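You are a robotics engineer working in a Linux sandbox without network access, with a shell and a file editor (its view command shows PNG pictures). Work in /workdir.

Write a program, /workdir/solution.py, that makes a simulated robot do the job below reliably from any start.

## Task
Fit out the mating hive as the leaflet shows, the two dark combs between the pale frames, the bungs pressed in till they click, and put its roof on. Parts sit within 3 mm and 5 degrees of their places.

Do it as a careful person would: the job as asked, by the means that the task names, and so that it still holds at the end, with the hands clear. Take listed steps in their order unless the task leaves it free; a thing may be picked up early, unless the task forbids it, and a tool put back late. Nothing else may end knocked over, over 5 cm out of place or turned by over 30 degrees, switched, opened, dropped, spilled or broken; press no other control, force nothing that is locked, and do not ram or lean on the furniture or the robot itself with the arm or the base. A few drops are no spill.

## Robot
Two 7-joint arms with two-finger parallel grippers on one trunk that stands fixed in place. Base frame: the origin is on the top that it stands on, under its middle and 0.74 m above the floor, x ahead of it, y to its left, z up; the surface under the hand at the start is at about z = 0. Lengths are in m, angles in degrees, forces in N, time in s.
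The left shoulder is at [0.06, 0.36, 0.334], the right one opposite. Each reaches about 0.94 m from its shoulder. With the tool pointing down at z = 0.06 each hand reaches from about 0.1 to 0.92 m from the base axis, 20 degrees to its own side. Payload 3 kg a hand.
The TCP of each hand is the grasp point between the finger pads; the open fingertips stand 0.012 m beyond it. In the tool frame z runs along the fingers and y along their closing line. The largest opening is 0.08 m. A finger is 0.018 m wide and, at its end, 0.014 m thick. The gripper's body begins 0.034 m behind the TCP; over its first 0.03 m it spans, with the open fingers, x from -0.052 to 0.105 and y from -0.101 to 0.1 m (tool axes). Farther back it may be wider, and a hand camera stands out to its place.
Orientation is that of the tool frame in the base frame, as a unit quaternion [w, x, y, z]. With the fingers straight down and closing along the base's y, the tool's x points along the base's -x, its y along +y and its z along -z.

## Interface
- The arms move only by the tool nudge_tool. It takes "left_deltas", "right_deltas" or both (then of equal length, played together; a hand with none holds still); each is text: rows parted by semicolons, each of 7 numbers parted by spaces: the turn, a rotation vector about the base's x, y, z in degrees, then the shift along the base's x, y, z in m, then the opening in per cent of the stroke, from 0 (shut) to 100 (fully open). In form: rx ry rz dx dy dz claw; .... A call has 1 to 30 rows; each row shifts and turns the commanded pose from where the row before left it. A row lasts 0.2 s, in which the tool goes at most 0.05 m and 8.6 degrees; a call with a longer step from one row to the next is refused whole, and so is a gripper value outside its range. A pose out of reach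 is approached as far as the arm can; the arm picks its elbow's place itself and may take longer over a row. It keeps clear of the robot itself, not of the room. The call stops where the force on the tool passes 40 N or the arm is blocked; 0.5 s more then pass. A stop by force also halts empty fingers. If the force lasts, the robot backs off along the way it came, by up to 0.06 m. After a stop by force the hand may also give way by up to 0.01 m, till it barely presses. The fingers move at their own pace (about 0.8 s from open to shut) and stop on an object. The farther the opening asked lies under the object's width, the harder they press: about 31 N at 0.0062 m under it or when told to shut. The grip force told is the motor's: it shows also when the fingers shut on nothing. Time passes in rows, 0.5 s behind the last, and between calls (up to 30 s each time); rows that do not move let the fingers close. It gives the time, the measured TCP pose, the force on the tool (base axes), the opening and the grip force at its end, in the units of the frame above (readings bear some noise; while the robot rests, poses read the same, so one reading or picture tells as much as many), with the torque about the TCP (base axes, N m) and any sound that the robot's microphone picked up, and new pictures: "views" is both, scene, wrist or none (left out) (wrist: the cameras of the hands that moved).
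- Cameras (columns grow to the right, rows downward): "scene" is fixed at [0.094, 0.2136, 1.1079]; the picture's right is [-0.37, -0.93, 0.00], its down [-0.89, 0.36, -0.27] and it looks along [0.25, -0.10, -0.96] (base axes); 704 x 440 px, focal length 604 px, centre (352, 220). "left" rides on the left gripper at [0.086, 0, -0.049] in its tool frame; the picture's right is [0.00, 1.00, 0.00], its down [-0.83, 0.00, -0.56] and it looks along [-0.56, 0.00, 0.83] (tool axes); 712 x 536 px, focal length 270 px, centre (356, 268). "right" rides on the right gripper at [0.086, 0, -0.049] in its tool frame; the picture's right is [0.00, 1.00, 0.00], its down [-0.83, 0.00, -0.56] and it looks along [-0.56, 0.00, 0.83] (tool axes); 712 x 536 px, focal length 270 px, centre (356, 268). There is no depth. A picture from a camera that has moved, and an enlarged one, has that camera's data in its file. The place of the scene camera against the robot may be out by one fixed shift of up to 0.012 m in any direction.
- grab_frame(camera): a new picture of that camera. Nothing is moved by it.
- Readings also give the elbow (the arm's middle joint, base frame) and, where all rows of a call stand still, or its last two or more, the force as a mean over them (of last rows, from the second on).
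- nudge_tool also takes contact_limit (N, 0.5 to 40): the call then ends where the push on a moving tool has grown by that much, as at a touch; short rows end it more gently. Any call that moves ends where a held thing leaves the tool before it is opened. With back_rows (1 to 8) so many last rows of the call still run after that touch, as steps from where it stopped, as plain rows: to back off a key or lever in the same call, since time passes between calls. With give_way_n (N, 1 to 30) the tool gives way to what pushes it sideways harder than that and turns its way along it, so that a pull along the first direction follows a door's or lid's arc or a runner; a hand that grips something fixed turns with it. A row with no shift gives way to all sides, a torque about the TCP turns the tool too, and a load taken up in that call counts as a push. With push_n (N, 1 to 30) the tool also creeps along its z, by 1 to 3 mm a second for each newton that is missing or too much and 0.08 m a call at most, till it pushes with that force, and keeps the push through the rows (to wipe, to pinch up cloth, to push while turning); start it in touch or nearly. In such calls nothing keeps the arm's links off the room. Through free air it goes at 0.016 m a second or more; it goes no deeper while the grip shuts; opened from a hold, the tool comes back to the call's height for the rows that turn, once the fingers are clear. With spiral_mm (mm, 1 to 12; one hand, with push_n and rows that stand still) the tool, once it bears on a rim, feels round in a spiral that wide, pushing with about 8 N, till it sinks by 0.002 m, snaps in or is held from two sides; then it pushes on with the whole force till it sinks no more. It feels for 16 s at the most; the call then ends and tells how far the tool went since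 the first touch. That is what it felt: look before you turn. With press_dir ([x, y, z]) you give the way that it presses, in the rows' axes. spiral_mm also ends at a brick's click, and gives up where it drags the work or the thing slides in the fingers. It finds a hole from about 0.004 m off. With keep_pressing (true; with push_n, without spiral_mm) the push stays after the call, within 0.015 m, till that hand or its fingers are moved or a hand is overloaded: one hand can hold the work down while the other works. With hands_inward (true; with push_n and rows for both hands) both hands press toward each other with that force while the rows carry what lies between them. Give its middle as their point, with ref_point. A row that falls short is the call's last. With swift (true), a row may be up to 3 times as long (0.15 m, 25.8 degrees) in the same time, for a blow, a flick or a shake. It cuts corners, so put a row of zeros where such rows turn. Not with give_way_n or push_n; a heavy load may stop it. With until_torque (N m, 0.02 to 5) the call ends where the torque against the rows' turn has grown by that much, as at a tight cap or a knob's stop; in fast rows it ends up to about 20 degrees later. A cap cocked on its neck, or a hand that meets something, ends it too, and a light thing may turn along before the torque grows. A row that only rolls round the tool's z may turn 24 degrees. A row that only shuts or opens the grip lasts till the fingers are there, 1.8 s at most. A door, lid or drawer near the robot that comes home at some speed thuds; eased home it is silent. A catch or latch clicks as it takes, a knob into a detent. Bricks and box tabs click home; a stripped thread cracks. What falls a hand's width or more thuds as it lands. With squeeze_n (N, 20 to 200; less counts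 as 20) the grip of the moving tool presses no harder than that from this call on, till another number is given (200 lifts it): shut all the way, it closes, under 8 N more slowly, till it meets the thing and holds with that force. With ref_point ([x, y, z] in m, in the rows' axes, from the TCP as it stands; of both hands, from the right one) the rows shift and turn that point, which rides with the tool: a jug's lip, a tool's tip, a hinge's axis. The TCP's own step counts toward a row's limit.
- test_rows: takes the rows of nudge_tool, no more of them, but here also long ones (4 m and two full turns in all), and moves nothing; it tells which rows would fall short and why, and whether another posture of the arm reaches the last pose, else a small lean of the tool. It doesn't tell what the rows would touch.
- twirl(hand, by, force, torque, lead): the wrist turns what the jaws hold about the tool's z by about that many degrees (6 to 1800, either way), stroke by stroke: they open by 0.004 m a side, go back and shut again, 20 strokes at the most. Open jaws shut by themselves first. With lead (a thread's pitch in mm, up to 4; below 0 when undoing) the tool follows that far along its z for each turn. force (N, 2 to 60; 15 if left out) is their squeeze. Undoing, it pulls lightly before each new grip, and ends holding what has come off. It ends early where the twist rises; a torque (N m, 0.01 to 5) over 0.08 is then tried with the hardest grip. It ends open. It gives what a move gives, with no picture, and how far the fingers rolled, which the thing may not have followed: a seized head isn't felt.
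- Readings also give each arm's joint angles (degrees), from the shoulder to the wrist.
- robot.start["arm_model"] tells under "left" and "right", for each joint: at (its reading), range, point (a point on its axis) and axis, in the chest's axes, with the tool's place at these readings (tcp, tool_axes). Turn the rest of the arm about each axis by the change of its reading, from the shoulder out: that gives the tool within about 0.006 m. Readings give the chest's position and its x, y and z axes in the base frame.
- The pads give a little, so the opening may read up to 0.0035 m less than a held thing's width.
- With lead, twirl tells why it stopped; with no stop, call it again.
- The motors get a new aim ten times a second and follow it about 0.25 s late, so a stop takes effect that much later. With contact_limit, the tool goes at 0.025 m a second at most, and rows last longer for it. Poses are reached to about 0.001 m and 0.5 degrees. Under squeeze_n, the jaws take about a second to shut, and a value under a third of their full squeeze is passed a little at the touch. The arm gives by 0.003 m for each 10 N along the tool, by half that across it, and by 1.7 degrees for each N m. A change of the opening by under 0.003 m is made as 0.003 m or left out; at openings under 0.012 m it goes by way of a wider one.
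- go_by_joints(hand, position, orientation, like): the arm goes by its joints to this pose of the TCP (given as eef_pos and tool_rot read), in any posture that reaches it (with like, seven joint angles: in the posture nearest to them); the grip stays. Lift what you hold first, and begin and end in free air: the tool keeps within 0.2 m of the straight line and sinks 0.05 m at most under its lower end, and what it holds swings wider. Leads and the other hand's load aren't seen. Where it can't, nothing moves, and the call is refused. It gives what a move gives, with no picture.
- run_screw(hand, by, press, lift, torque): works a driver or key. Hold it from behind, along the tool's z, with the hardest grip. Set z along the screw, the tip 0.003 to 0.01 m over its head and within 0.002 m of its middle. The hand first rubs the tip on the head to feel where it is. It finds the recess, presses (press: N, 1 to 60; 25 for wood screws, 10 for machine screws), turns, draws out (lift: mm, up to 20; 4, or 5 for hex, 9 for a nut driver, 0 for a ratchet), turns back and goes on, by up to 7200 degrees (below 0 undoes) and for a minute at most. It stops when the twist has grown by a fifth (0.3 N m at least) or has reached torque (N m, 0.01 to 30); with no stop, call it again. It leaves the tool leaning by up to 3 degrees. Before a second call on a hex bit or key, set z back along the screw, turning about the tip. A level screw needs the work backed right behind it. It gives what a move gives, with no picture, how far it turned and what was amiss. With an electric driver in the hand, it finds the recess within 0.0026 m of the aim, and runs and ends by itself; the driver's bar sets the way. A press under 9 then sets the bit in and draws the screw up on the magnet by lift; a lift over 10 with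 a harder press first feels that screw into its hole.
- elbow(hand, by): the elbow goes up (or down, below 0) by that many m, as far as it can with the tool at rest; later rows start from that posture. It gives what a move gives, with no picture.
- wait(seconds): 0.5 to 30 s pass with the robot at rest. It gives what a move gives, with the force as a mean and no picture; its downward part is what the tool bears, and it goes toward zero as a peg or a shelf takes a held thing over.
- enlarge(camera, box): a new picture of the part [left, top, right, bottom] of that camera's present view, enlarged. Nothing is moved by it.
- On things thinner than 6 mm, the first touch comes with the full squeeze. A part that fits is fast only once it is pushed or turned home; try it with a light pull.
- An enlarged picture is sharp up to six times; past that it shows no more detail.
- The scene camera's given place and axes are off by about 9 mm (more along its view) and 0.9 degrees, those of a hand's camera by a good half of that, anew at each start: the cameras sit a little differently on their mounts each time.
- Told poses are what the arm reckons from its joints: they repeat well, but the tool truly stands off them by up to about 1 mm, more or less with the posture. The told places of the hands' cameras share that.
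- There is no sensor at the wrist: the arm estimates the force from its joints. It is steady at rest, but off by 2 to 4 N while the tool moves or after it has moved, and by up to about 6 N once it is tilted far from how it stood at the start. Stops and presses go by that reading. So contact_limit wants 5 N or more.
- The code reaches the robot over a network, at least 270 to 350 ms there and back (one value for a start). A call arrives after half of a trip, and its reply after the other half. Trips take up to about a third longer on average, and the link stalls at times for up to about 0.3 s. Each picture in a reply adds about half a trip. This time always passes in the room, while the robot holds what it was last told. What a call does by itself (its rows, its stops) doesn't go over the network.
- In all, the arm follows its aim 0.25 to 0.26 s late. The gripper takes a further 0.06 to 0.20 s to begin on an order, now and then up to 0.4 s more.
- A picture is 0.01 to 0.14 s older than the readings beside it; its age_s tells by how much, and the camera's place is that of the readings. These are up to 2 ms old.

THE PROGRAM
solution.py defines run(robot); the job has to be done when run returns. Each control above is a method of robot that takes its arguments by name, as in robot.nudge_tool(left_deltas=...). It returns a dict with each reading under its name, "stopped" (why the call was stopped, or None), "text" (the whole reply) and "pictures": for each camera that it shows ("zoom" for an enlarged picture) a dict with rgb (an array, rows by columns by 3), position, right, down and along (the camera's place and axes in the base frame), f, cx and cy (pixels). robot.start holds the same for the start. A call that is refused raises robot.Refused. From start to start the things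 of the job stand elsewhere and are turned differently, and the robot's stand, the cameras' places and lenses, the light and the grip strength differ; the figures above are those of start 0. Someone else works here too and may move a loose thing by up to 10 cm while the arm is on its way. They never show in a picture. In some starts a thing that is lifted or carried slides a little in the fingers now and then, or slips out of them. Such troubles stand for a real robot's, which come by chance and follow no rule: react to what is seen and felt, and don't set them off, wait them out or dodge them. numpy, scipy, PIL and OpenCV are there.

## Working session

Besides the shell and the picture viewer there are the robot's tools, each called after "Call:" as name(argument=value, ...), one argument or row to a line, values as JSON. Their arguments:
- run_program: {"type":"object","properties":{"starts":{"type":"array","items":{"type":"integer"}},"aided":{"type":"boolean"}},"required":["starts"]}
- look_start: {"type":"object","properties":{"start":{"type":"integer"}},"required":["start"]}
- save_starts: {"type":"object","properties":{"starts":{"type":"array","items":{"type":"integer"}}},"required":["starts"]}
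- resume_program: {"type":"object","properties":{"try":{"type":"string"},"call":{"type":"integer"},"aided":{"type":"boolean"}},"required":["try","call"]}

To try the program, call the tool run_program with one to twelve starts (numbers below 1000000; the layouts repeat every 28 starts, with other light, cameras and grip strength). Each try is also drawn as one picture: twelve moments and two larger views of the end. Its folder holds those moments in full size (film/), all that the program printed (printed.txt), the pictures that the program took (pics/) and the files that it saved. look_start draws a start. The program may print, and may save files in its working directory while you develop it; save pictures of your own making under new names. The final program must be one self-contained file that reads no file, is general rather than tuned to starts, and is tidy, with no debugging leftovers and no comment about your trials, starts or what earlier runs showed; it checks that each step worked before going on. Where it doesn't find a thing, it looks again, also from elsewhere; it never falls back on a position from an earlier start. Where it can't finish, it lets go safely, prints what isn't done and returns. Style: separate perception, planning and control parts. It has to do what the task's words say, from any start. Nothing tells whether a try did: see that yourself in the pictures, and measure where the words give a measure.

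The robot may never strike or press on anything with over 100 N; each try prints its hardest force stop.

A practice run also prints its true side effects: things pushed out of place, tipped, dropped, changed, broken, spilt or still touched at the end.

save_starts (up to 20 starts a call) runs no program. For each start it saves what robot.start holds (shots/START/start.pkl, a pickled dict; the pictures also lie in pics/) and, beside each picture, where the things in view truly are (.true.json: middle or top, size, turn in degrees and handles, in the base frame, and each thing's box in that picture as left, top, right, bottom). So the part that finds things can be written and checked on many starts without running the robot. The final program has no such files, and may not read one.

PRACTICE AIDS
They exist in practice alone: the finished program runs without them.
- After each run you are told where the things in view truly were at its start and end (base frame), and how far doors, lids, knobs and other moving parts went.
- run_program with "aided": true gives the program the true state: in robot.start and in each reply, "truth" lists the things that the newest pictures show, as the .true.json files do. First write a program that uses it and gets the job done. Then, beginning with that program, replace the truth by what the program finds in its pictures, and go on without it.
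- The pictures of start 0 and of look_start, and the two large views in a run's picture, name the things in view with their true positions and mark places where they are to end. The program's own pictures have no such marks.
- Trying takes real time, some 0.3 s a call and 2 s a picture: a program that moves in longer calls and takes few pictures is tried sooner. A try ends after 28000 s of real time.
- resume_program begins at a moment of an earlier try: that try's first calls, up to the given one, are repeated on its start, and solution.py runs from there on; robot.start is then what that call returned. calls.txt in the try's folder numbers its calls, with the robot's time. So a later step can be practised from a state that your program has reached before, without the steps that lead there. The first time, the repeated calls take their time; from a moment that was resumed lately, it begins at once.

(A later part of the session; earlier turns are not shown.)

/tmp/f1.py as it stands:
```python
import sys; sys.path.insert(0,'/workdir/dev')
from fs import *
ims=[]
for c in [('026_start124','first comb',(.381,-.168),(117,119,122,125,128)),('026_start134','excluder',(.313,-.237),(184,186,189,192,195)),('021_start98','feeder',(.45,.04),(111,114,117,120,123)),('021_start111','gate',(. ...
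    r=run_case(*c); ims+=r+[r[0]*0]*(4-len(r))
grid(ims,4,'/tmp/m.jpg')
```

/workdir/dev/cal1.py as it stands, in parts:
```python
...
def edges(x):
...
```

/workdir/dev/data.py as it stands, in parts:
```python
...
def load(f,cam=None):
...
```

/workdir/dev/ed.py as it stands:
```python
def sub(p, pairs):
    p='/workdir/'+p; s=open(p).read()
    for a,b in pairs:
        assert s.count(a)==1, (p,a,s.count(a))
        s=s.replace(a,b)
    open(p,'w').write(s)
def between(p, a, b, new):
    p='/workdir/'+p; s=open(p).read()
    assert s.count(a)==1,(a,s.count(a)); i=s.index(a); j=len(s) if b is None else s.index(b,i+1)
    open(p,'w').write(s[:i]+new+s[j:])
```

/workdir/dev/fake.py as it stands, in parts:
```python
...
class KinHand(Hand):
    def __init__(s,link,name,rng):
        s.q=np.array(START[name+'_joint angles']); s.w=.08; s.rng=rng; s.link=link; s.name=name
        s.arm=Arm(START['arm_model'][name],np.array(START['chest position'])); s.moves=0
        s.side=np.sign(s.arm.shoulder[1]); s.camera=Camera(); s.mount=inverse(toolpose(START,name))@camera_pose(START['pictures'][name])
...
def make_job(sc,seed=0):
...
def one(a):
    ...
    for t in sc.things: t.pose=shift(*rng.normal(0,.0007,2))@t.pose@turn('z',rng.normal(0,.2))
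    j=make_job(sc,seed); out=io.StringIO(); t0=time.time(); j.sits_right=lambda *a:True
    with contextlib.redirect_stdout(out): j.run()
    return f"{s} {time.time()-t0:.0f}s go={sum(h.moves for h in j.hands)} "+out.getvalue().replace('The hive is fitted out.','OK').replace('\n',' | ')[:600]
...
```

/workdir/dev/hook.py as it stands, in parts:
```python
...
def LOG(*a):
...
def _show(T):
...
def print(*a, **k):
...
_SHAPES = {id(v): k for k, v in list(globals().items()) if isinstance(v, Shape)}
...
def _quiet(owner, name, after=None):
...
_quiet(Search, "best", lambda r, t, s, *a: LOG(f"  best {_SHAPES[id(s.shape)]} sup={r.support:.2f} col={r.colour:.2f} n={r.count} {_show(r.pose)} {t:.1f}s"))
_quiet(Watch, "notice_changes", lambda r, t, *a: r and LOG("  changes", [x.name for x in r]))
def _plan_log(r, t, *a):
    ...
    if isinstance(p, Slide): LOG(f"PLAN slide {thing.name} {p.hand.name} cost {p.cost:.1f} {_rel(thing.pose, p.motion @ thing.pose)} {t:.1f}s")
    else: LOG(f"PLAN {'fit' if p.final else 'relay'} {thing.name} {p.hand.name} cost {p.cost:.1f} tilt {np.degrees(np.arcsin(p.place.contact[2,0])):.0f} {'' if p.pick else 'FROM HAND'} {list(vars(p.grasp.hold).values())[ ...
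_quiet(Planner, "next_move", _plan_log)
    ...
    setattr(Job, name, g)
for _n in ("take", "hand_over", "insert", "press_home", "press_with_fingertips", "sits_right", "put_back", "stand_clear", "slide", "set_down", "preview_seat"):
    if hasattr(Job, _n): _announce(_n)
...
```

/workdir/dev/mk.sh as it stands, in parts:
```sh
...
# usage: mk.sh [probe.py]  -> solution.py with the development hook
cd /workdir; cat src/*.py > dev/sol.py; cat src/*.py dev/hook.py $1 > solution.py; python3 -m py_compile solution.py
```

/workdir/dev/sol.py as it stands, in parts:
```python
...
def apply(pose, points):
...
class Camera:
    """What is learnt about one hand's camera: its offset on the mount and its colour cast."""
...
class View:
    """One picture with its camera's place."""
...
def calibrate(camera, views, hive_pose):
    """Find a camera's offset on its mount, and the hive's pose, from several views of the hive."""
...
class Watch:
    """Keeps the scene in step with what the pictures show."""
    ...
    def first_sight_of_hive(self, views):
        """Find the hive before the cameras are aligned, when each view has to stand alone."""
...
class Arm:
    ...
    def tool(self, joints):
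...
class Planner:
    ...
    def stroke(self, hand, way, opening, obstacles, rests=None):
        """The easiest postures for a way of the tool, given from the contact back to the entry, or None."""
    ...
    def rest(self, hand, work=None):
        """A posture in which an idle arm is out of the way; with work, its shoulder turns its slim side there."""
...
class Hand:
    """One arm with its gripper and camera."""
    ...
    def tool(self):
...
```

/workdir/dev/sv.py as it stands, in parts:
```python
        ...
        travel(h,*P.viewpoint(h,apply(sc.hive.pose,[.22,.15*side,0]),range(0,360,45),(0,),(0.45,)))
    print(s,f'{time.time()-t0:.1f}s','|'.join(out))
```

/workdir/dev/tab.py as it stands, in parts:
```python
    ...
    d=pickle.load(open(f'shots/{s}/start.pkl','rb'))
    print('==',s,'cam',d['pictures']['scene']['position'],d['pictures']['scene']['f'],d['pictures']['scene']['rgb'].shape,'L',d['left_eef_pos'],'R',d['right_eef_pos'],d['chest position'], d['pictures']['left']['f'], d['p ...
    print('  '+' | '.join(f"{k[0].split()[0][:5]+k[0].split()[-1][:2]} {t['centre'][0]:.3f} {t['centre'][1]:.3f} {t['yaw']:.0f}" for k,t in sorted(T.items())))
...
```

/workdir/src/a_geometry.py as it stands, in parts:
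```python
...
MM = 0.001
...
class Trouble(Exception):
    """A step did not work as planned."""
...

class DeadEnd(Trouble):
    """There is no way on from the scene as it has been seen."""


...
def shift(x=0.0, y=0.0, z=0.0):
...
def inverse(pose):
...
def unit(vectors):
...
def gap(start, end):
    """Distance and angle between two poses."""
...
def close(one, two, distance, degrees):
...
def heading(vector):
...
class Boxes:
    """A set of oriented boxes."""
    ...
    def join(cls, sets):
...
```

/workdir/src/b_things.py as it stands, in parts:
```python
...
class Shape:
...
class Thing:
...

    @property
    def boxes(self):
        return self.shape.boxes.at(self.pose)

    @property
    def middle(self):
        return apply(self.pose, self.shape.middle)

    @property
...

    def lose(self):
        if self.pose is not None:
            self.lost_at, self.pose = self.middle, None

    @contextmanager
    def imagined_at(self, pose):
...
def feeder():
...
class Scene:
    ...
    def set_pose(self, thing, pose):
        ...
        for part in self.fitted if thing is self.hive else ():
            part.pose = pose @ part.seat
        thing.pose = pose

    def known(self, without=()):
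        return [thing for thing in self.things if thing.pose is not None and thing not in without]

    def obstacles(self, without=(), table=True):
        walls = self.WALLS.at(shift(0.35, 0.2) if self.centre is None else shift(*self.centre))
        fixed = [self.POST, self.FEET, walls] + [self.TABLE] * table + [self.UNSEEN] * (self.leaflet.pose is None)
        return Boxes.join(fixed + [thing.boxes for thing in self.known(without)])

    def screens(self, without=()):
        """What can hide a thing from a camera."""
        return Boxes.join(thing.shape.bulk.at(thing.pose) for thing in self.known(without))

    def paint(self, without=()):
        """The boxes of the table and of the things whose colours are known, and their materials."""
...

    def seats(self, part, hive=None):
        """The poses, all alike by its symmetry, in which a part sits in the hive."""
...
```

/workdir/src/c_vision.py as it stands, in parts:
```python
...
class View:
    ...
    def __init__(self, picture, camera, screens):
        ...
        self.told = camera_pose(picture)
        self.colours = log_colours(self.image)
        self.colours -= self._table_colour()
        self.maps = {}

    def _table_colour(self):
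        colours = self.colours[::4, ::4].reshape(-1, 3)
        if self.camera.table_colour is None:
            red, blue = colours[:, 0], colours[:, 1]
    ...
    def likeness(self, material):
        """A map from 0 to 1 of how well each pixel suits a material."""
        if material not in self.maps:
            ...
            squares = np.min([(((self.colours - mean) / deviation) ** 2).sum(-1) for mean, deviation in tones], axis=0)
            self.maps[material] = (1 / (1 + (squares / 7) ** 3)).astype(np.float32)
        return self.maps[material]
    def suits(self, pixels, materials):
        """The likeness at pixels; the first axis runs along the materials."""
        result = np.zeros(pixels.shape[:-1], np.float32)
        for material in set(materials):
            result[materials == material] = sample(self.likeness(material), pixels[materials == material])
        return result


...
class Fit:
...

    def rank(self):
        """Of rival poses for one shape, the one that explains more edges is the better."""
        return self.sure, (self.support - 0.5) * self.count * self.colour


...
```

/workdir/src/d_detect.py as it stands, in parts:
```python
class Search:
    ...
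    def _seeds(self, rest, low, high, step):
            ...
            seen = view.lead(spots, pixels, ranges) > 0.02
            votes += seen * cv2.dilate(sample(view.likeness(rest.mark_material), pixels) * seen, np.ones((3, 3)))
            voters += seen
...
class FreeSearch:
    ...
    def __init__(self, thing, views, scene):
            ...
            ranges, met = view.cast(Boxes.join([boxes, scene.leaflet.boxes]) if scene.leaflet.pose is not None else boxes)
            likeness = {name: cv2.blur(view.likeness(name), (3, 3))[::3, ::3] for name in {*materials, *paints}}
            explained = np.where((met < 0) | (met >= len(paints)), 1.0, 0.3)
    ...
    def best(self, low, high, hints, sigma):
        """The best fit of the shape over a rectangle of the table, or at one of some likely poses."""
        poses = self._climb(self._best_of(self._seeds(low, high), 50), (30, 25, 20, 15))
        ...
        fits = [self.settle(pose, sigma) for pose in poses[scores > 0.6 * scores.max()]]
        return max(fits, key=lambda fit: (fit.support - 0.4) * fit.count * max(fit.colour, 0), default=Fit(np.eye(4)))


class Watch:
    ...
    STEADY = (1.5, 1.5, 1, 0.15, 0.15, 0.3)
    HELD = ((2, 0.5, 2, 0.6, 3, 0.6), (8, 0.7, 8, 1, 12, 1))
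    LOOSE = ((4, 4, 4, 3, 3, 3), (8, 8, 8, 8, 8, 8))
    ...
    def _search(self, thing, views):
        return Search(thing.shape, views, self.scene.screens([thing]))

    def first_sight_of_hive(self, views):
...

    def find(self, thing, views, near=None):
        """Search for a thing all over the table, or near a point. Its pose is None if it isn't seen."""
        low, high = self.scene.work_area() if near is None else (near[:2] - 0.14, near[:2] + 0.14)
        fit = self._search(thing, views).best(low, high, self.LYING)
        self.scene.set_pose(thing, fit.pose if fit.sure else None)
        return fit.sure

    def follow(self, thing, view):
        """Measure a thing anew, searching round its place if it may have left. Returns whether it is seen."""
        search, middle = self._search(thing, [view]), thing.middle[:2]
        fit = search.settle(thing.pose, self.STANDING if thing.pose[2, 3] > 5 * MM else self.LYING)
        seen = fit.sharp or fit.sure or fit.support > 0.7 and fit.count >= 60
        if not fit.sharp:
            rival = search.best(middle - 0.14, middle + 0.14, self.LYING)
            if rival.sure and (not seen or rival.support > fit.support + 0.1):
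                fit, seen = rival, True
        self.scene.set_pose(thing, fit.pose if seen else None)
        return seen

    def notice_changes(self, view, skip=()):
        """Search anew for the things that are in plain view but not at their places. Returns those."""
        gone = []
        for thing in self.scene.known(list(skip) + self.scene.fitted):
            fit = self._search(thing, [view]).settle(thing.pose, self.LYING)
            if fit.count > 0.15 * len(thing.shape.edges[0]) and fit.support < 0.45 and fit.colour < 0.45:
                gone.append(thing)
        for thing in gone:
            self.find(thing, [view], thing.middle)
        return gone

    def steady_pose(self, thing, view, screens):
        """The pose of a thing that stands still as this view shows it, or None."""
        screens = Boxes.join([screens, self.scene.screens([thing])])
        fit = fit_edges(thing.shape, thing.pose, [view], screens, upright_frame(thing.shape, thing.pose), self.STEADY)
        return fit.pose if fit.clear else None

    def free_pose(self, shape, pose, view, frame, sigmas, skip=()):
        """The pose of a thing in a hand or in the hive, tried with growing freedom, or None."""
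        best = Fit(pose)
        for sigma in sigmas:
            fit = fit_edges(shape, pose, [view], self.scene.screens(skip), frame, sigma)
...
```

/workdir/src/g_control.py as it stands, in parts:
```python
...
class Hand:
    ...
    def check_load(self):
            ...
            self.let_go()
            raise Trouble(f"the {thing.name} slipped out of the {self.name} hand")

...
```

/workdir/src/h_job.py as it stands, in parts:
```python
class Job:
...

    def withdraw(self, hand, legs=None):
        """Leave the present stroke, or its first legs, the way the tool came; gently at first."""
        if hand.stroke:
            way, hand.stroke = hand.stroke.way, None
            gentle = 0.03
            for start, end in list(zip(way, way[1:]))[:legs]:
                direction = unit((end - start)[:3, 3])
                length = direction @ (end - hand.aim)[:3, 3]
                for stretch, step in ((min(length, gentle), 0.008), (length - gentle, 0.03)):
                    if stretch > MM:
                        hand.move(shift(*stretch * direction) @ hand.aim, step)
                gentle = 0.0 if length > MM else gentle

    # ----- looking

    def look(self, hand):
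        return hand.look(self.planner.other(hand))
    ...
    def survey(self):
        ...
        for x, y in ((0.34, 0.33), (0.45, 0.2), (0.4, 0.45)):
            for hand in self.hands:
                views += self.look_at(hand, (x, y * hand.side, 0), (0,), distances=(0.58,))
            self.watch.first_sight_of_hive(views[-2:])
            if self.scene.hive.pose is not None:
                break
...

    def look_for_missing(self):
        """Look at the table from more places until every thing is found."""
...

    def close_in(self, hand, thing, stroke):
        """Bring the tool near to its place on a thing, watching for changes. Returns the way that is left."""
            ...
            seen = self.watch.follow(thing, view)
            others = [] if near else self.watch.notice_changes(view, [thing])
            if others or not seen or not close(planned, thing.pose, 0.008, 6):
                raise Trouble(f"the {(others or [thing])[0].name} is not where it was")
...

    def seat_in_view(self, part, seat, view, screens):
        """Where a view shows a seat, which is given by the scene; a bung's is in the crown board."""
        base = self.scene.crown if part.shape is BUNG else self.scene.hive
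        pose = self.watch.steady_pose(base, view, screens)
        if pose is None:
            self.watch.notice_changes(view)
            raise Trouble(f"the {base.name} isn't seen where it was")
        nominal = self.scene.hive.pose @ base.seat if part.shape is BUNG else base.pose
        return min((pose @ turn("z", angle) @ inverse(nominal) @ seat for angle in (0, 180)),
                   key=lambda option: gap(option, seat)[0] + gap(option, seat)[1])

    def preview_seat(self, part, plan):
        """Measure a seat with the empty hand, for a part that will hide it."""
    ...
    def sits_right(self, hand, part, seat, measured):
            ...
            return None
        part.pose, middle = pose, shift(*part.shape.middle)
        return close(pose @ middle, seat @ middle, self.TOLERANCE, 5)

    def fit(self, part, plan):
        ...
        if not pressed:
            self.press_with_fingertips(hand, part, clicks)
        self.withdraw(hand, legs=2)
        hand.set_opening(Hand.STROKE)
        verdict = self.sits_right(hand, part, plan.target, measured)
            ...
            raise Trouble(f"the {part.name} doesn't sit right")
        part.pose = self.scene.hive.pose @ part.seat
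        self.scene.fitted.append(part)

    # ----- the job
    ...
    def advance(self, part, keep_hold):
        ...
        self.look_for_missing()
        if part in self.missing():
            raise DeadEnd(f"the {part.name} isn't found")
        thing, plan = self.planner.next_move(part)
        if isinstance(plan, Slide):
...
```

View /tmp/m.jpg

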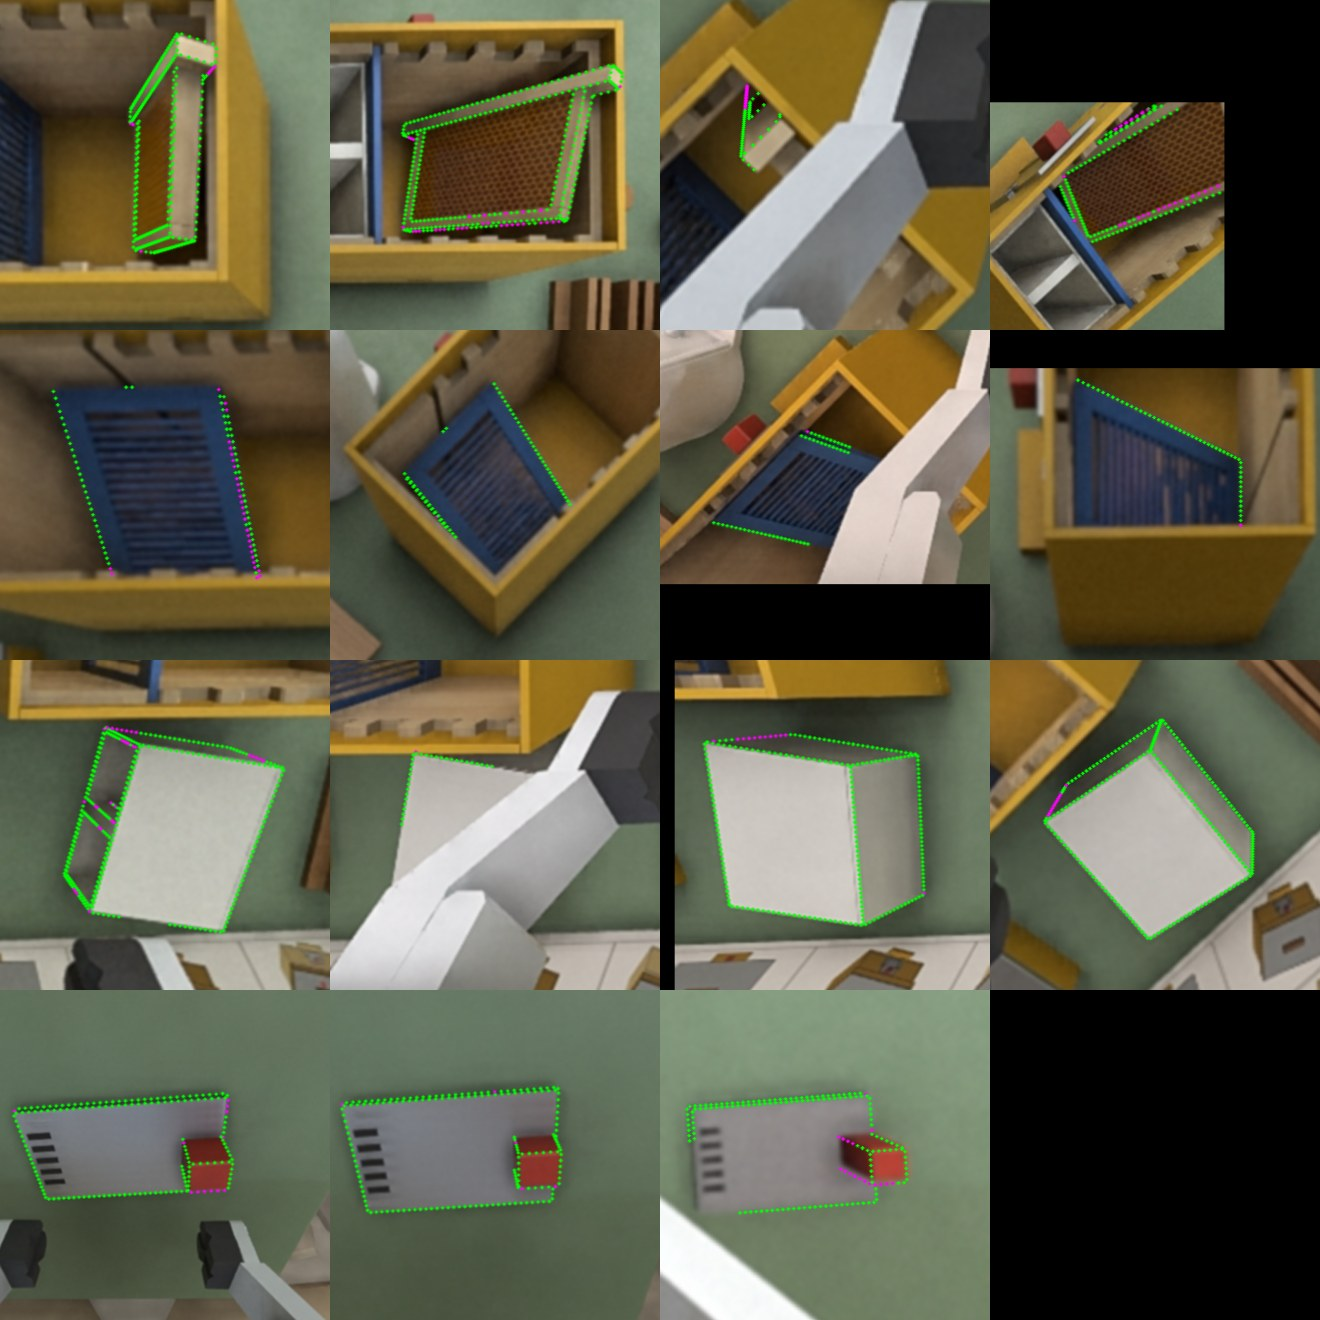

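```bash
cd /workdir/dev; cat > /tmp/e1.py <<'EOF'
from ed import *
sub('src/a_geometry.py',[('''class DeadEnd(Trouble):''','''class Slip(Trouble):
    """A thing has slipped out of a hand."""


class DeadEnd(Trouble):''')])
sub('src/g_control.py',[('raise Trouble(f"the {thing.name} slipped','raise Slip(f"the {thing.name} slipped')])
sub('src/c_vision.py',[('''    def rank(self):
        """Of rival poses for one shape, the one that explains more edges is the better."""
        return self.sure, (self.support - 0.5) * self.count * self.colour
''','''    @property
    def evidence(self):
        """Of rival poses for one shape, the one that explains more edges is the better."""
        return (self.support - 0.5) * self.count

    def rank(self):
        return self.sure, self.evidence * self.colour
''')])
sub('src/d_detect.py',[('''        return max(fits, key=lambda fit: (fit.support - 0.4) * fit.count * max(fit.colour, 0), default=Fit(np.eye(4)))
''','''        fits = [fit for fit in fits if fit.support > 0.68 and fit.count >= 40 and fit.colour > 0]
        return max(fits, key=lambda fit: fit.evidence * fit.colour, default=None)
'''),
('''or at one of some likely poses."""''','''or at one of some likely poses; or None."""'''),
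('HELD = ((2, 0.5, 2, 0.6, 3, 0.6), (8, 0.7, 8, 1, 12, 1))','HELD = ((2, 0.5, 2, 0.6, 3, 0.6), (8, 0.7, 8, 1, 12, 1), (14, 1.5, 14, 3, 16, 3))'),
])
between('src/d_detect.py','    def find(self, thing, views','    def free_pose(','''    def find(self, thing, views, near=None):
        """Search for a thing all over the table, or near a point. Its pose is None if it isn't seen."""
        scene = self.scene
        low, high = scene.work_area() if near is None else (near[:2] - 0.22, near[:2] + 0.22)
        fit = self._search(thing, views).best(low, high, self.LYING)
        pose = fit.pose if fit.sure else None
        if thing.lost_at is not None and thing in scene.parts and len(views) > 1 and scene.hive.pose is not None:
            seats = [scene.hive.pose @ part.seat for part in scene.parts]
            fallen = FreeSearch(thing, views, scene).best(low, high, seats, self.LOOSE[0])
            if fallen and (pose is None or fit.evidence < 0.85 * fallen.evidence):
                pose = fallen.pose
        scene.set_pose(thing, pose)

    def _settle(self, search, thing):
        lying = thing.shape.is_at_rest(thing.pose) and thing.pose[2, 3] < 5 * MM
        return search.settle(thing.pose, self.LYING if lying else self.STANDING)

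    def follow(self, thing, view):
        """Measure a thing anew, searching round its place if it may have left. Returns whether it is seen."""
        search, middle = self._search(thing, [view]), thing.middle[:2]
        fit = self._settle(search, thing)
        seen = fit.sharp or fit.sure or fit.support > 0.7 and fit.count >= 60
        if not fit.sharp:
            rival = search.best(middle - 0.14, middle + 0.14, self.LYING)
            if rival.sure and (not seen or rival.support > fit.support + 0.1):
                fit, seen = rival, True
        self.scene.set_pose(thing, fit.pose if seen else None)
        return seen

    def notice_changes(self, views, skip=()):
        """Search anew for the things that are in plain view but not at their places. Returns those."""
        gone = []
        for thing in self.scene.known([*skip, *self.scene.fitted]):
            fit = self._settle(self._search(thing, views), thing)
            if fit.count > 0.15 * len(thing.shape.edges[0]) and fit.support < 0.45 and fit.colour < 0.45:
                gone.append(thing)
        for thing in gone:
            thing.lose()
        for thing in gone:
            self.find(thing, views, thing.lost_at)
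        return gone

    def steady_pose(self, thing, view, screens):
        """The pose of a thing that should stand still as this view shows it, or as known if it is hidden; or None."""
        screens, frame = Boxes.join([screens, self.scene.screens([thing])]), upright_frame(thing.shape, thing.pose)
        fit = fit_edges(thing.shape, thing.pose, [view], screens, frame, self.STEADY)
        if fit.count < 20:
            return thing.pose
        if fit.support < 0.75:
            nudged = fit_edges(thing.shape, thing.pose, [view], screens, frame, self.NUDGED)
            fit = nudged if nudged.sharp and nudged.count >= 60 else fit
        if thing is self.scene.hive and fit.sharp and fit.count >= 100 and not close(fit.pose, thing.pose, 3 * MM, 1):
            self.scene.set_pose(thing, fit.pose)
        return fit.pose if fit.clear else None

''')
sub('src/d_detect.py',[('''    HELD =''','''    NUDGED = (6, 6, 1, 0.15, 0.15, 3)
    HELD =''')])
sub('src/b_things.py',[('''    def seats(self, part, hive=None):''','''    def count_fitted(self, part):
        part.pose = self.hive.pose @ part.seat
        self.fitted.append(part)

    def seats(self, part, hive=None):''')])
between('src/h_job.py','    def withdraw(self, hand, legs=None):','    # ----- looking','''    def withdraw(self, hand, legs=None):
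        """Leave the present stroke, or its first legs, the way the tool came; gently at first."""
        stroke, hand.stroke, gentle = hand.stroke, None, 0.03
        try:
            for start, end in list(zip(stroke.way, stroke.way[1:]))[:legs] if stroke else ():
                direction = unit((end - start)[:3, 3])
                length = direction @ (end - hand.aim)[:3, 3]
                for stretch, step in ((min(length, gentle), 0.008), (length - gentle, 0.03)):
                    if stretch > MM:
                        hand.move(shift(*stretch * direction) @ hand.aim, step)
                gentle = 0.0 if length > MM else gentle
        except Slip:
            hand.stroke = stroke
            raise

''')
between('src/h_job.py','    def look_for_missing(self):','    def close_in(','''    def onlookers(self, point):
        """The hands, first the one that is better placed to look at a point."""
        return sorted(self.hands, key=lambda hand: abs(np.linalg.norm(hand.arm.shoulder - point) - 0.5) + bool(hand.load))

    def look_round(self, point):
        """Pictures of a place on the table from above and from the sides."""
        target, views = np.r_[point[:2], 0.05], []
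        for hand in self.onlookers(target):
            if len(views) < 3:
                self.make_way(hand)
                views += self.look_at(hand, target, pitches=(0, 10), distances=(0.42, 0.5))
                for yaw in heading(target - hand.arm.shoulder) + np.array([0, -110, 110]):
                    views += self.look_at(hand, target, yaw + np.array([0, -25, 25]), (22, 32), (0.33, 0.4))
        return views

    def look_for_missing(self):
        """Look where things went missing, and then at the table from more places, until every thing is found."""
        views = []
        for thing in self.missing():
            if thing.lost_at is not None:
                views = self.look_round(thing.lost_at)
                if views:
                    self.watch.find(thing, views, thing.lost_at)
                    self.watch.notice_changes(views, [thing])
        for x, y in ((0.15, 0.2), (0.15, -0.2), (-0.05, 0.35), (-0.05, -0.35), (0.2, 0.45), (0.2, -0.45), (0.25, 0)):
            if not self.missing():
                return
            target = shift(x, y)[:3, 3] + self.scene.centre
            hand = self.onlookers(target)[0]
            self.make_way(hand)
            views += self.look_at(hand, target, pitches=(0, 15), distances=(0.45, 0.55))
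            for thing in self.missing() if views else ():
                self.watch.find(thing, views)

''')
between('src/h_job.py','    def seat_in_view(','    def preview_seat(','''    def seat_in_view(self, part, seat, view, screens):
        """Where a view shows a seat that was planned for; a bung's is in the crown board."""
        base = self.scene.crown if part.shape is BUNG else self.scene.hive
        pose = self.watch.steady_pose(base, view, screens)
        if pose is None:
            self.scene.hive.lose()
            raise Trouble(f"the {base.name} isn't seen where it was")
        hive = pose @ inverse(base.seat) if part.shape is BUNG else pose
        return min(self.scene.seats(part, hive), key=lambda option: gap(option, seat)[1])

''')
sub('src/h_job.py',[
('self.watch.notice_changes(view, [thing])\n            if others','self.watch.notice_changes([view], [thing])\n            if others'),
('''        part.pose, middle = pose, shift(*part.shape.middle)
        return close(pose @ middle, seat @ middle, self.TOLERANCE, 5)
''','''        part.pose = pose
        return self.sits_at(part, seat)

    def sits_at(self, part, seat):
        middle = shift(*part.shape.middle)
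        return close(part.pose @ middle, seat @ middle, self.TOLERANCE, 5 if part.shape is not BUNG else 180)

    def has_landed_right(self, part):
        """Whether a part is in its seat already, or in its twin's, which then becomes its own."""
        for twin in self.scene.parts if part.pose is not None and (part.clicked or part.shape is not BUNG) else ():
            if (twin.shape is part.shape and twin not in self.scene.fitted
                    and any(self.sits_at(part, seat) for seat in self.scene.seats(twin))):
                part.seat, twin.seat = twin.seat, part.seat
                return True
        return False
'''),
('''            self.press_with_fingertips(hand, part, clicks)
''','''            self.press_with_fingertips(hand, part, clicks)
        part.clicked = self.link.clicks > clicks
'''),
('''        part.pose = self.scene.hive.pose @ part.seat
        self.scene.fitted.append(part)
''','''        self.scene.count_fitted(part)
'''),
('''        for hand in self.hands:
            self.withdraw(hand)
        for hand''','''        for hand in self.hands:
            hand.check_load()
            self.withdraw(hand)
        for hand'''),
('''        if part in self.missing():
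            raise DeadEnd(f"the {part.name} isn't found")
''','''        for thing in {self.scene.hive, part} & set(self.missing()):
            raise DeadEnd(f"the {thing.name} isn't found")
        if self.has_landed_right(part):
            return self.scene.count_fitted(part)
'''),
])
EOF
PYTHONPATH=. python3 /tmp/e1.py; sh build.sh; grep -n "hive.pose" ../src/*.py | cut -c1-150
```

```text
../src/b_things.py:454:        part.pose = self.hive.pose @ part.seat
../src/b_things.py:459:        seat = (self.hive.pose if hive is None else hive) @ part.seat
../src/c_vision.py:268:def adjust(fits, hive_pose):
../src/c_vision.py:274:        pose = shift(*hive_pose[:2, 3]) @ from_twist(np.r_[values[6:9], 0, 0, values[9]])
../src/c_vision.py:275:        return values[:6], pose @ turn("z", heading(hive_pose[:, 0])), values[10:].reshape(-1, 6)
../src/c_vision.py:290:def calibrate(camera, views, hive_pose):
../src/c_vision.py:292:    hive_pose = shift(*hive_pose[:2, 3]) @ turn("z", heading(hive_pose[:, 0]))
../src/c_vision.py:295:        firsts = [raised(hive_pose, height * MM) for height in heights]
../src/c_vision.py:302:        camera.offset, hive_pose = adjust(fits, hive_pose)
../src/c_vision.py:303:    return hive_pose
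../src/d_detect.py:204:            self.scene.hive.pose, self.scene.centre = best.pose, best.pose[:3, 3] * [1, 1, 0]
../src/d_detect.py:212:        if thing.lost_at is not None and thing in scene.parts and len(views) > 1 and scene.hive.pose is not None:
../src/d_detect.py:213:            seats = [scene.hive.pose @ part.seat for part in scene.parts]
../src/f_planner.py:269:        drop, hive = release_height(part, grasp), self.scene.hive.pose
../src/f_planner.py:496:        obstacles, front = self.scene.obstacles([thing], table=False), apply(self.scene.hive.pose, [-0.1, 0, 0])
../src/h_job.py:74:            if self.scene.hive.pose is not None:
../src/h_job.py:80:            middle = apply(self.scene.hive.pose, [0, 0, 0.08])
../src/h_job.py:87:            self.scene.hive.pose = calibrate(hand.camera, own, self.scene.hive.pose)
```

```bash
cd /workdir/dev; cat > /tmp/e1.py <<'EOF'
from ed import *
sub('src/h_job.py',[
('''        for thing in {self.scene.hive, part} & set(self.missing()):
            raise DeadEnd(f"the {thing.name} isn't found")
''','''        if part in self.missing():
            raise DeadEnd(f"the {part.name} isn't found")
'''),
('            self.scene.hive.lose()\n','            self.watch.notice_changes([view])\n'),
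])
sub('src/b_things.py',[('''    def lose(self):
        if self.pose is not None:
            self.lost_at, self.pose = self.middle, None
''','''    def lose(self):
        """Note that it isn't seen where it was. The hive keeps its place until it is seen elsewhere."""
        if self.pose is not None:
            self.lost_at, self.pose = self.middle, self.pose if self.shape is HIVE else None
''')])
sub('src/d_detect.py',[('''        return Search(thing.shape, views, self.scene.screens([thing]))
''','''        riders = self.scene.fitted if thing is self.scene.hive else []
        return Search(thing.shape, views, self.scene.screens([thing, *riders]))
'''),(' and len(views) > 1 and scene.hive.pose is not None:',' and len(views) > 1:')])
sub('dev/hook.py',[
('''{list(vars(p.grasp.hold).values())[:5]} {t:.1f}s")''','''{p.grasp.hold.point} w{p.grasp.hold.width} {'MEET' if p.meeting else ''} {t:.1f}s")'''),
('''_quiet(Watch, "notice_changes"''','''_quiet(FreeSearch, "best", lambda r, t, s, *a: LOG(f"  free {_SHAPES[id(s.shape)]} " + (f"sup={r.support:.2f} col={r.colour:.2f} n={r.count} {_show(r.pose)} mid {apply(r.pose, s.shape.middle)*1000}" if r else "none") + f" {t:.1f}s"))
_quiet(Watch, "notice_changes"'''),
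('''"set_down", "preview_seat")''','''"set_down", "preview_seat", "look_round")'''),
])
sub('dev/fake.py',[('j.sits_right=lambda *a:True\n    with','j.sits_right=lambda *a:True\n    with')])
EOF
PYTHONPATH=. python3 /tmp/e1.py; cat > inject.py <<'EOF'

# ---- practice only: lets chosen parts fall once while they are carried, and goes on past parts that fail
_DROP = {}
def _arm_drops(robot, names):
    rng = np.random.default_rng(int(robot.start["pictures"]["left"]["rgb"].sum()) % 99991 if "left" in robot.start.get("pictures", {}) else 1)
    for n in names: _DROP[n] = rng.uniform(0.04, 0.16) if rng.random() < 0.5 else rng.uniform(0.16, 0.45)
    if "gate" in _DROP and rng.random() < 0.4: _DROP["gate"] += 0.4
    LOG("DROPS", {k: round(v, 2) for k, v in _DROP.items()})
_play, _go = Hand.play, Hand.go
def _drop(hand):
    thing = hand.load; del _DROP[thing.name]
    LOG("INJECT drop", thing.name)
    hand.load = None
    hand.opening = min(hand.grasp.hold.width * MM + 5 * MM, 0.08); _play(hand, [hand.aim] * 4)
    hand.opening = 0.0; _play(hand, [hand.aim])
    hand.load = thing
    if hand.holds_on: LOG("INJECT still held")
    hand.check_load()
def _play2(self, poses, **k):
    name = self.load.name if self.load else None
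    if name in _DROP and not k:
        d = np.cumsum(np.linalg.norm(np.diff([p[:3, 3] for p in [self.aim] + poses], axis=0), axis=1))
        if d[-1] > _DROP[name]:
            i = int(np.searchsorted(d, _DROP[name])) + 1
            _play(self, poses[:i]); _drop(self)
            return _play(self, poses[i:])
        _DROP[name] -= d[-1]
    return _play(self, poses, **k)
def _go2(self, posture, tool=None):
    name = self.load.name if self.load else None
    if name in _DROP:
        d = gap(self.tool, self.arm.tool(posture))[0]
        if d > _DROP[name]:
            _go(self, self.joints + (posture - self.joints) * max(_DROP[name] / d, 0.1)); _drop(self)
        else: _DROP[name] -= d
    return _go(self, posture, tool)
Hand.play, Hand.go = _play2, _go2
_step = Job.do_step
def _lenient(self, part):
    try: _step(self, part)
    except Trouble as e:
        print("FAILED", e, "at", None if part.pose is None else _show(part.pose))
        self.stand_clear()
        if part.shape is CROWN: self.scene.parts[:] = [p for p in self.scene.parts if p.shape is not BUNG]
        if part.pose is None: self.scene.things.remove(part)
Job.do_step = _lenient
def run(robot):
    job = Job(robot)
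    _arm_drops(robot, [p.name for p in job.scene.parts])
    job.run()
EOF
sh build.sh; OMP_NUM_THREADS=1 python3 fake.py 2 3 9; grep -h "not where\|  changes" ../runs/02[016]*/log.txt | sort | uniq -c; cd ..; sh dev/mk.sh
```

```text
3 22s go=43 OK | 
9 37s go=48 OK | 
      2   changes ['hive']
      1   changes ['leaflet']
      3 PRINT feeder: the feeder is not where it was
      2 PRINT first bung: the first bung is not where it was
     15 PRINT gate: the gate is not where it was
      1 PRINT gate: the leaflet is not where it was
      1 PRINT roof: the roof is not where it was
```

Call:
run_program(
  starts=[155,162,148,146,152,163,156,149,167,154,144,166],
)

```text
start 155: the simulator could not run this start; take another

start 162: the simulator could not run this start; take another

start 148: the simulator could not run this start; take another

start 146: the simulator could not run this start; take another

start 152: the simulator could not run this start; take another

start 163: the simulator could not run this start; take another

start 156: the simulator could not run this start; take another

start 149: the simulator could not run this start; take another

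start 167: the simulator could not run this start; take another

start 154: the simulator could not run this start; take another

start 144: the simulator could not run this start; take another

start 166: the simulator could not run this start; take another
```

```bash
cd /workdir; ls -dt runs/* | head -5; ls runs/027* 2>/dev/null | head; df -h /workdir /tmp | cat; free -m; du -sh runs; ps aux --sort=-%cpu | head -5 | cut -c1-150; wc solution.py; cd /tmp && mkdir -p imp && cd imp && time python3 -c "
import importlib.util as u
s=u.spec_from_file_location('solution','/workdir/solution.py'); m=u.module_from_spec(s); import sys; sys.modules['solution']=m; s.loader.exec_module(m); print('ok',m.run)"
```

```text
runs/027_start148
runs/027_start154
runs/027_start156
runs/027_start155
runs/027_start152
runs/027_start144:
log.txt
pics
printed.txt
solution.py
v002.pkl
v004.pkl
v007.pkl
v009.pkl
v011.pkl
Filesystem      Size  Used Avail Use% Mounted on
/dev/vda        252G  5.8G   76G   8% /
/dev/vda        252G  5.8G   76G   8% /
               total        used        free      shared  buff/cache   available
Mem:            3984         309        3743          13         111        3675
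Swap:              0           0           0
4.3G	runs
USER       PID %CPU %MEM    VSZ   RSS TTY      STAT START   TIME COMMAND
root      8595  0.5  0.0      0     0 ?        I    01:24   0:00 [kdamond.0]
root         1  0.3  0.3  66652 14304 ?        S<Ll Dec28   1:59 /process_api --firecracker-init --addr 0.0.0.0:2024 --max-ws-buffer-size 32768 --bloc
root        51  0.2  0.0      0     0 ?        S    Dec28   1:13 [kswapd0]
  2585  15642 132169 solution.py
ok <function run at 0x7fa4c7530860>
real	0m0.916s
user	0m0.870s
sys	0m0.118s
```

```bash
cd /workdir; for d in runs/027*; do echo $d $(ls $d | wc -l) $(stat -c %y $d/log.txt | cut -c12-19) "$(tail -1 $d/log.txt | cut -c1-110)" "| $(tail -2 $d/printed.txt | tr '\n' ' ' | cut -c1-120)"; done; dmesg 2>/dev/null | tail -8 | cut -c1-200
```

```text
runs/027_start144 14 01:24:59   best BUNG sup=0.93 col=0.89 n=445 [268.4 138.5  -0.1] [-0.03 -0.04  2.13] 0.4s | 
runs/027_start146 14 01:25:02   best RACK sup=0.92 col=0.83 n=1359 [494.6  50.2  -1.5] [0.22 0.03 0.25] 3.3s | 
runs/027_start148 15 01:25:03 ==== gate (after call 22) | 
runs/027_start149 14 01:12:57   best FOUNDATION sup=0.78 col=0.83 n=1493 [467.6 120.3   8.2] [0.1  0.1  9.17] 4.3s | 
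runs/027_start152 14 01:25:05   best CROWN sup=0.96 col=0.93 n=1849 [ 228.8 -552.3    1.4] [-0.08 -0.   20.55] 1.3s | 
runs/027_start154 15 01:24:45 ==== gate (after call 22) | 
runs/027_start155 14 01:25:04   best RACK sup=0.94 col=0.86 n=1434 [459.1  77.5   0. ] [-0.01 -0.05 -4.72] 1.9s | 
runs/027_start156 14 01:25:03   best RACK sup=0.93 col=0.84 n=1354 [513.8 333.3  -0.2] [  0.08  -0.02 -19.98] 1.9s | 
runs/027_start162 14 01:24:42   best CROWN sup=0.95 col=0.93 n=1447 [ 155.8 -552.8    0.9] [ 0.22  0.02 92.62] 1.3s | 
runs/027_start163 14 01:24:27   best BUNG sup=0.97 col=0.90 n=440 [335.4 183.1   0.3] [-0.04 -0.02 19.75] 0.6s | 
runs/027_start166 14 01:24:28   best BUNG sup=0.88 col=0.85 n=298 [279.6 106.2  -0.3] [ 0.01 -0.01 -7.41] 0.7s | 
runs/027_start167 14 01:13:38   best RACK sup=0.92 col=0.83 n=1547 [434.8  65.   -0.6] [0.08 0.   7.98] 4.9s | 
```

```bash
cd /workdir/dev; cat > mem.py <<'EOF'
import resource
def rss(): return round(resource.getrusage(resource.RUSAGE_SELF).ru_maxrss/1024)
import numpy, scipy.optimize, cv2; print('libs',rss())
from data import *; print('import',rss())
cams={}; views=[]
for n in (2,4,7,9,11,13,16,18,20,22):
    f=f'/workdir/runs/026_start121/v{n:03d}.pkl'; d=pickle.load(open(f,'rb')); h='left' if np.linalg.norm(np.array(d['P']['position'])-d['reply']['left_eef_pos'])<.15 else 'right'
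    views.append(View(d['P'],cams.setdefault(h,Camera()),Boxes(*d['screens']))); views[-1].h=h
print('views',rss())
sc=Scene(); W=Watch(sc); W.first_sight_of_hive(views[:2]); print('hive',rss())
for h in cams: sc.hive.pose=calibrate(cams[h],[v for v in views if v.h==h],sc.hive.pose)
print('calib',rss())
for t in sc.things[1:]: t0=time.time(); W.find(t,views); print(t.name,rss(),t.pose is not None and (t.pose[:3,3]*1e3).round(1),f'{time.time()-t0:.1f}',end=' | ')
sc.feeder.lose(); W.find(sc.feeder,views[:5]); print('\nfree',rss())
import fake
j=fake.make_job(sc); j.sits_right=lambda *a:True; j.run(); print('plan',rss())
EOF
OMP_NUM_THREADS=1 python3 mem.py
```

```text
libs 89
import 108
views 209
hive 227
calib 249
leaflet 263 [ 591.7 -251.9    1.3] 2.4 | roof 290 [ 469.1 -552.2    1.3] 1.2 | excluder 302 [487.2   1.8   7.9] 1.0 | first comb 332 [480.6  41.2   8.1] 1.3 | second comb 332 [474.8  81.1   7.6] 0.7 | first pale frame 352 [461.8 159.    8.2] 4.0 | second pale frame 353 [468.2 120.    8. ] 3.7 | rack 361 [477.9  61.    0.1] 2.3 | crown board 377 [ 194.5 -519.8    1. ] 1.2 | feeder 382 [ 437.2 -240.7    0.4] 3.7 | first bung 382 [335.3 -24.3   0. ] 0.7 | second bung 382 [254.5  58.6   0. ] 0.6 | gate 382 [ 551.7 -239.5    2. ] 4.0 | 
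free 419
The hive is fitted out.
plan 419
```

```bash
cd /workdir/dev; cat > /tmp/e1.py <<'EOF'
from ed import *
sub('src/c_vision.py',[('''        self.colours = log_colours(self.image)
        self.colours -= self._table_colour()
        self.maps = {}

    def _table_colour(self):
        colours = self.colours[::4, ::4].reshape(-1, 3)
''','''        colours = log_colours(self.image)
        self.colours = (colours - self._table_colour(colours[::4, ::4].reshape(-1, 3))).astype(np.float16)
        self.maps = {}

    def _table_colour(self, colours):
'''),
('"""A map from 0 to 1 of how well each pixel suits a material."""','"""A map from 0 to 255 of how well each pixel suits a material."""'),
('(1 / (1 + (squares / 7) ** 3)).astype(np.float32)','np.rint(255 / (1 + (squares / 7) ** 3)).astype(np.uint8)'),
('''        """The likeness at pixels; the first''','''        """The likeness, from 0 to 1, at pixels; the first'''),
('''pixels[materials == material])
        return result
''','''pixels[materials == material])
        return result / 255
''')])
sub('src/d_detect.py',[('cv2.dilate(sample(view.likeness(rest.mark_material), pixels) * seen, np.ones((3, 3)))','cv2.dilate(sample(view.likeness(rest.mark_material), pixels) * seen, np.ones((3, 3))) / 255'),
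('cv2.blur(view.likeness(name), (3, 3))[::3, ::3] for name','cv2.blur(view.likeness(name), (3, 3))[::3, ::3] / 255 for name')])
EOF
PYTHONPATH=. python3 /tmp/e1.py; sh build.sh; OMP_NUM_THREADS=1 python3 mem.py; OMP_NUM_THREADS=1 python3 /tmp/f1.py; cd ..; rm -rf runs/027_* runs/019_* runs/00* runs/01[0-5]_*; sh dev/mk.sh
```

```text
libs 89
import 107
views 189
hive 198
calib 198
leaflet 202 [ 591.7 -251.9    1.3] 2.2 | roof 216 [ 469.1 -552.2    1.3] 1.1 | excluder 216 [487.2   1.8   7.9] 0.9 | first comb 224 [480.6  41.2   8.1] 1.1 | second comb 224 [474.8  81.1   7.6] 0.5 | first pale frame 231 [461.8 159.    8.3] 3.6 | second pale frame 232 [468.2 120.    8. ] 3.1 | rack 232 [477.9  61.    0.1] 1.9 | crown board 241 [ 194.5 -519.8    1. ] 1.1 | feeder 241 [ 437.2 -240.7    0.4] 3.3 | first bung 241 [335.3 -24.3   0. ] 0.5 | second bung 241 [254.5  58.6   0. ] 0.4 | gate 241 [ 551.7 -239.5    2. ] 3.1 | 
free 266
The hive is fitted out.
plan 266
026_start124 first comb sup 0.91 n 896 col 0.013 [ 368.9 -183.1   67.8] [-74.23 -58.1   71.01] 0.9+2.6s
026_start134 excluder sup 0.90 n 436 col 0.060 [ 270.4 -345.3   49.9] [ 89.99 -27.71 179.85] 0.9+3.0s
021_start98 feeder sup 0.92 n 950 col 0.030 [473.3  25.8  31.3] [-89.82  -0.02 170.23] 1.0+3.6s
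021_start111 gate sup 0.93 n 508 col 0.558 [626.9 275.7   2.9] [ 25.96  89.96 120.3 ] 0.6+2.0s
```

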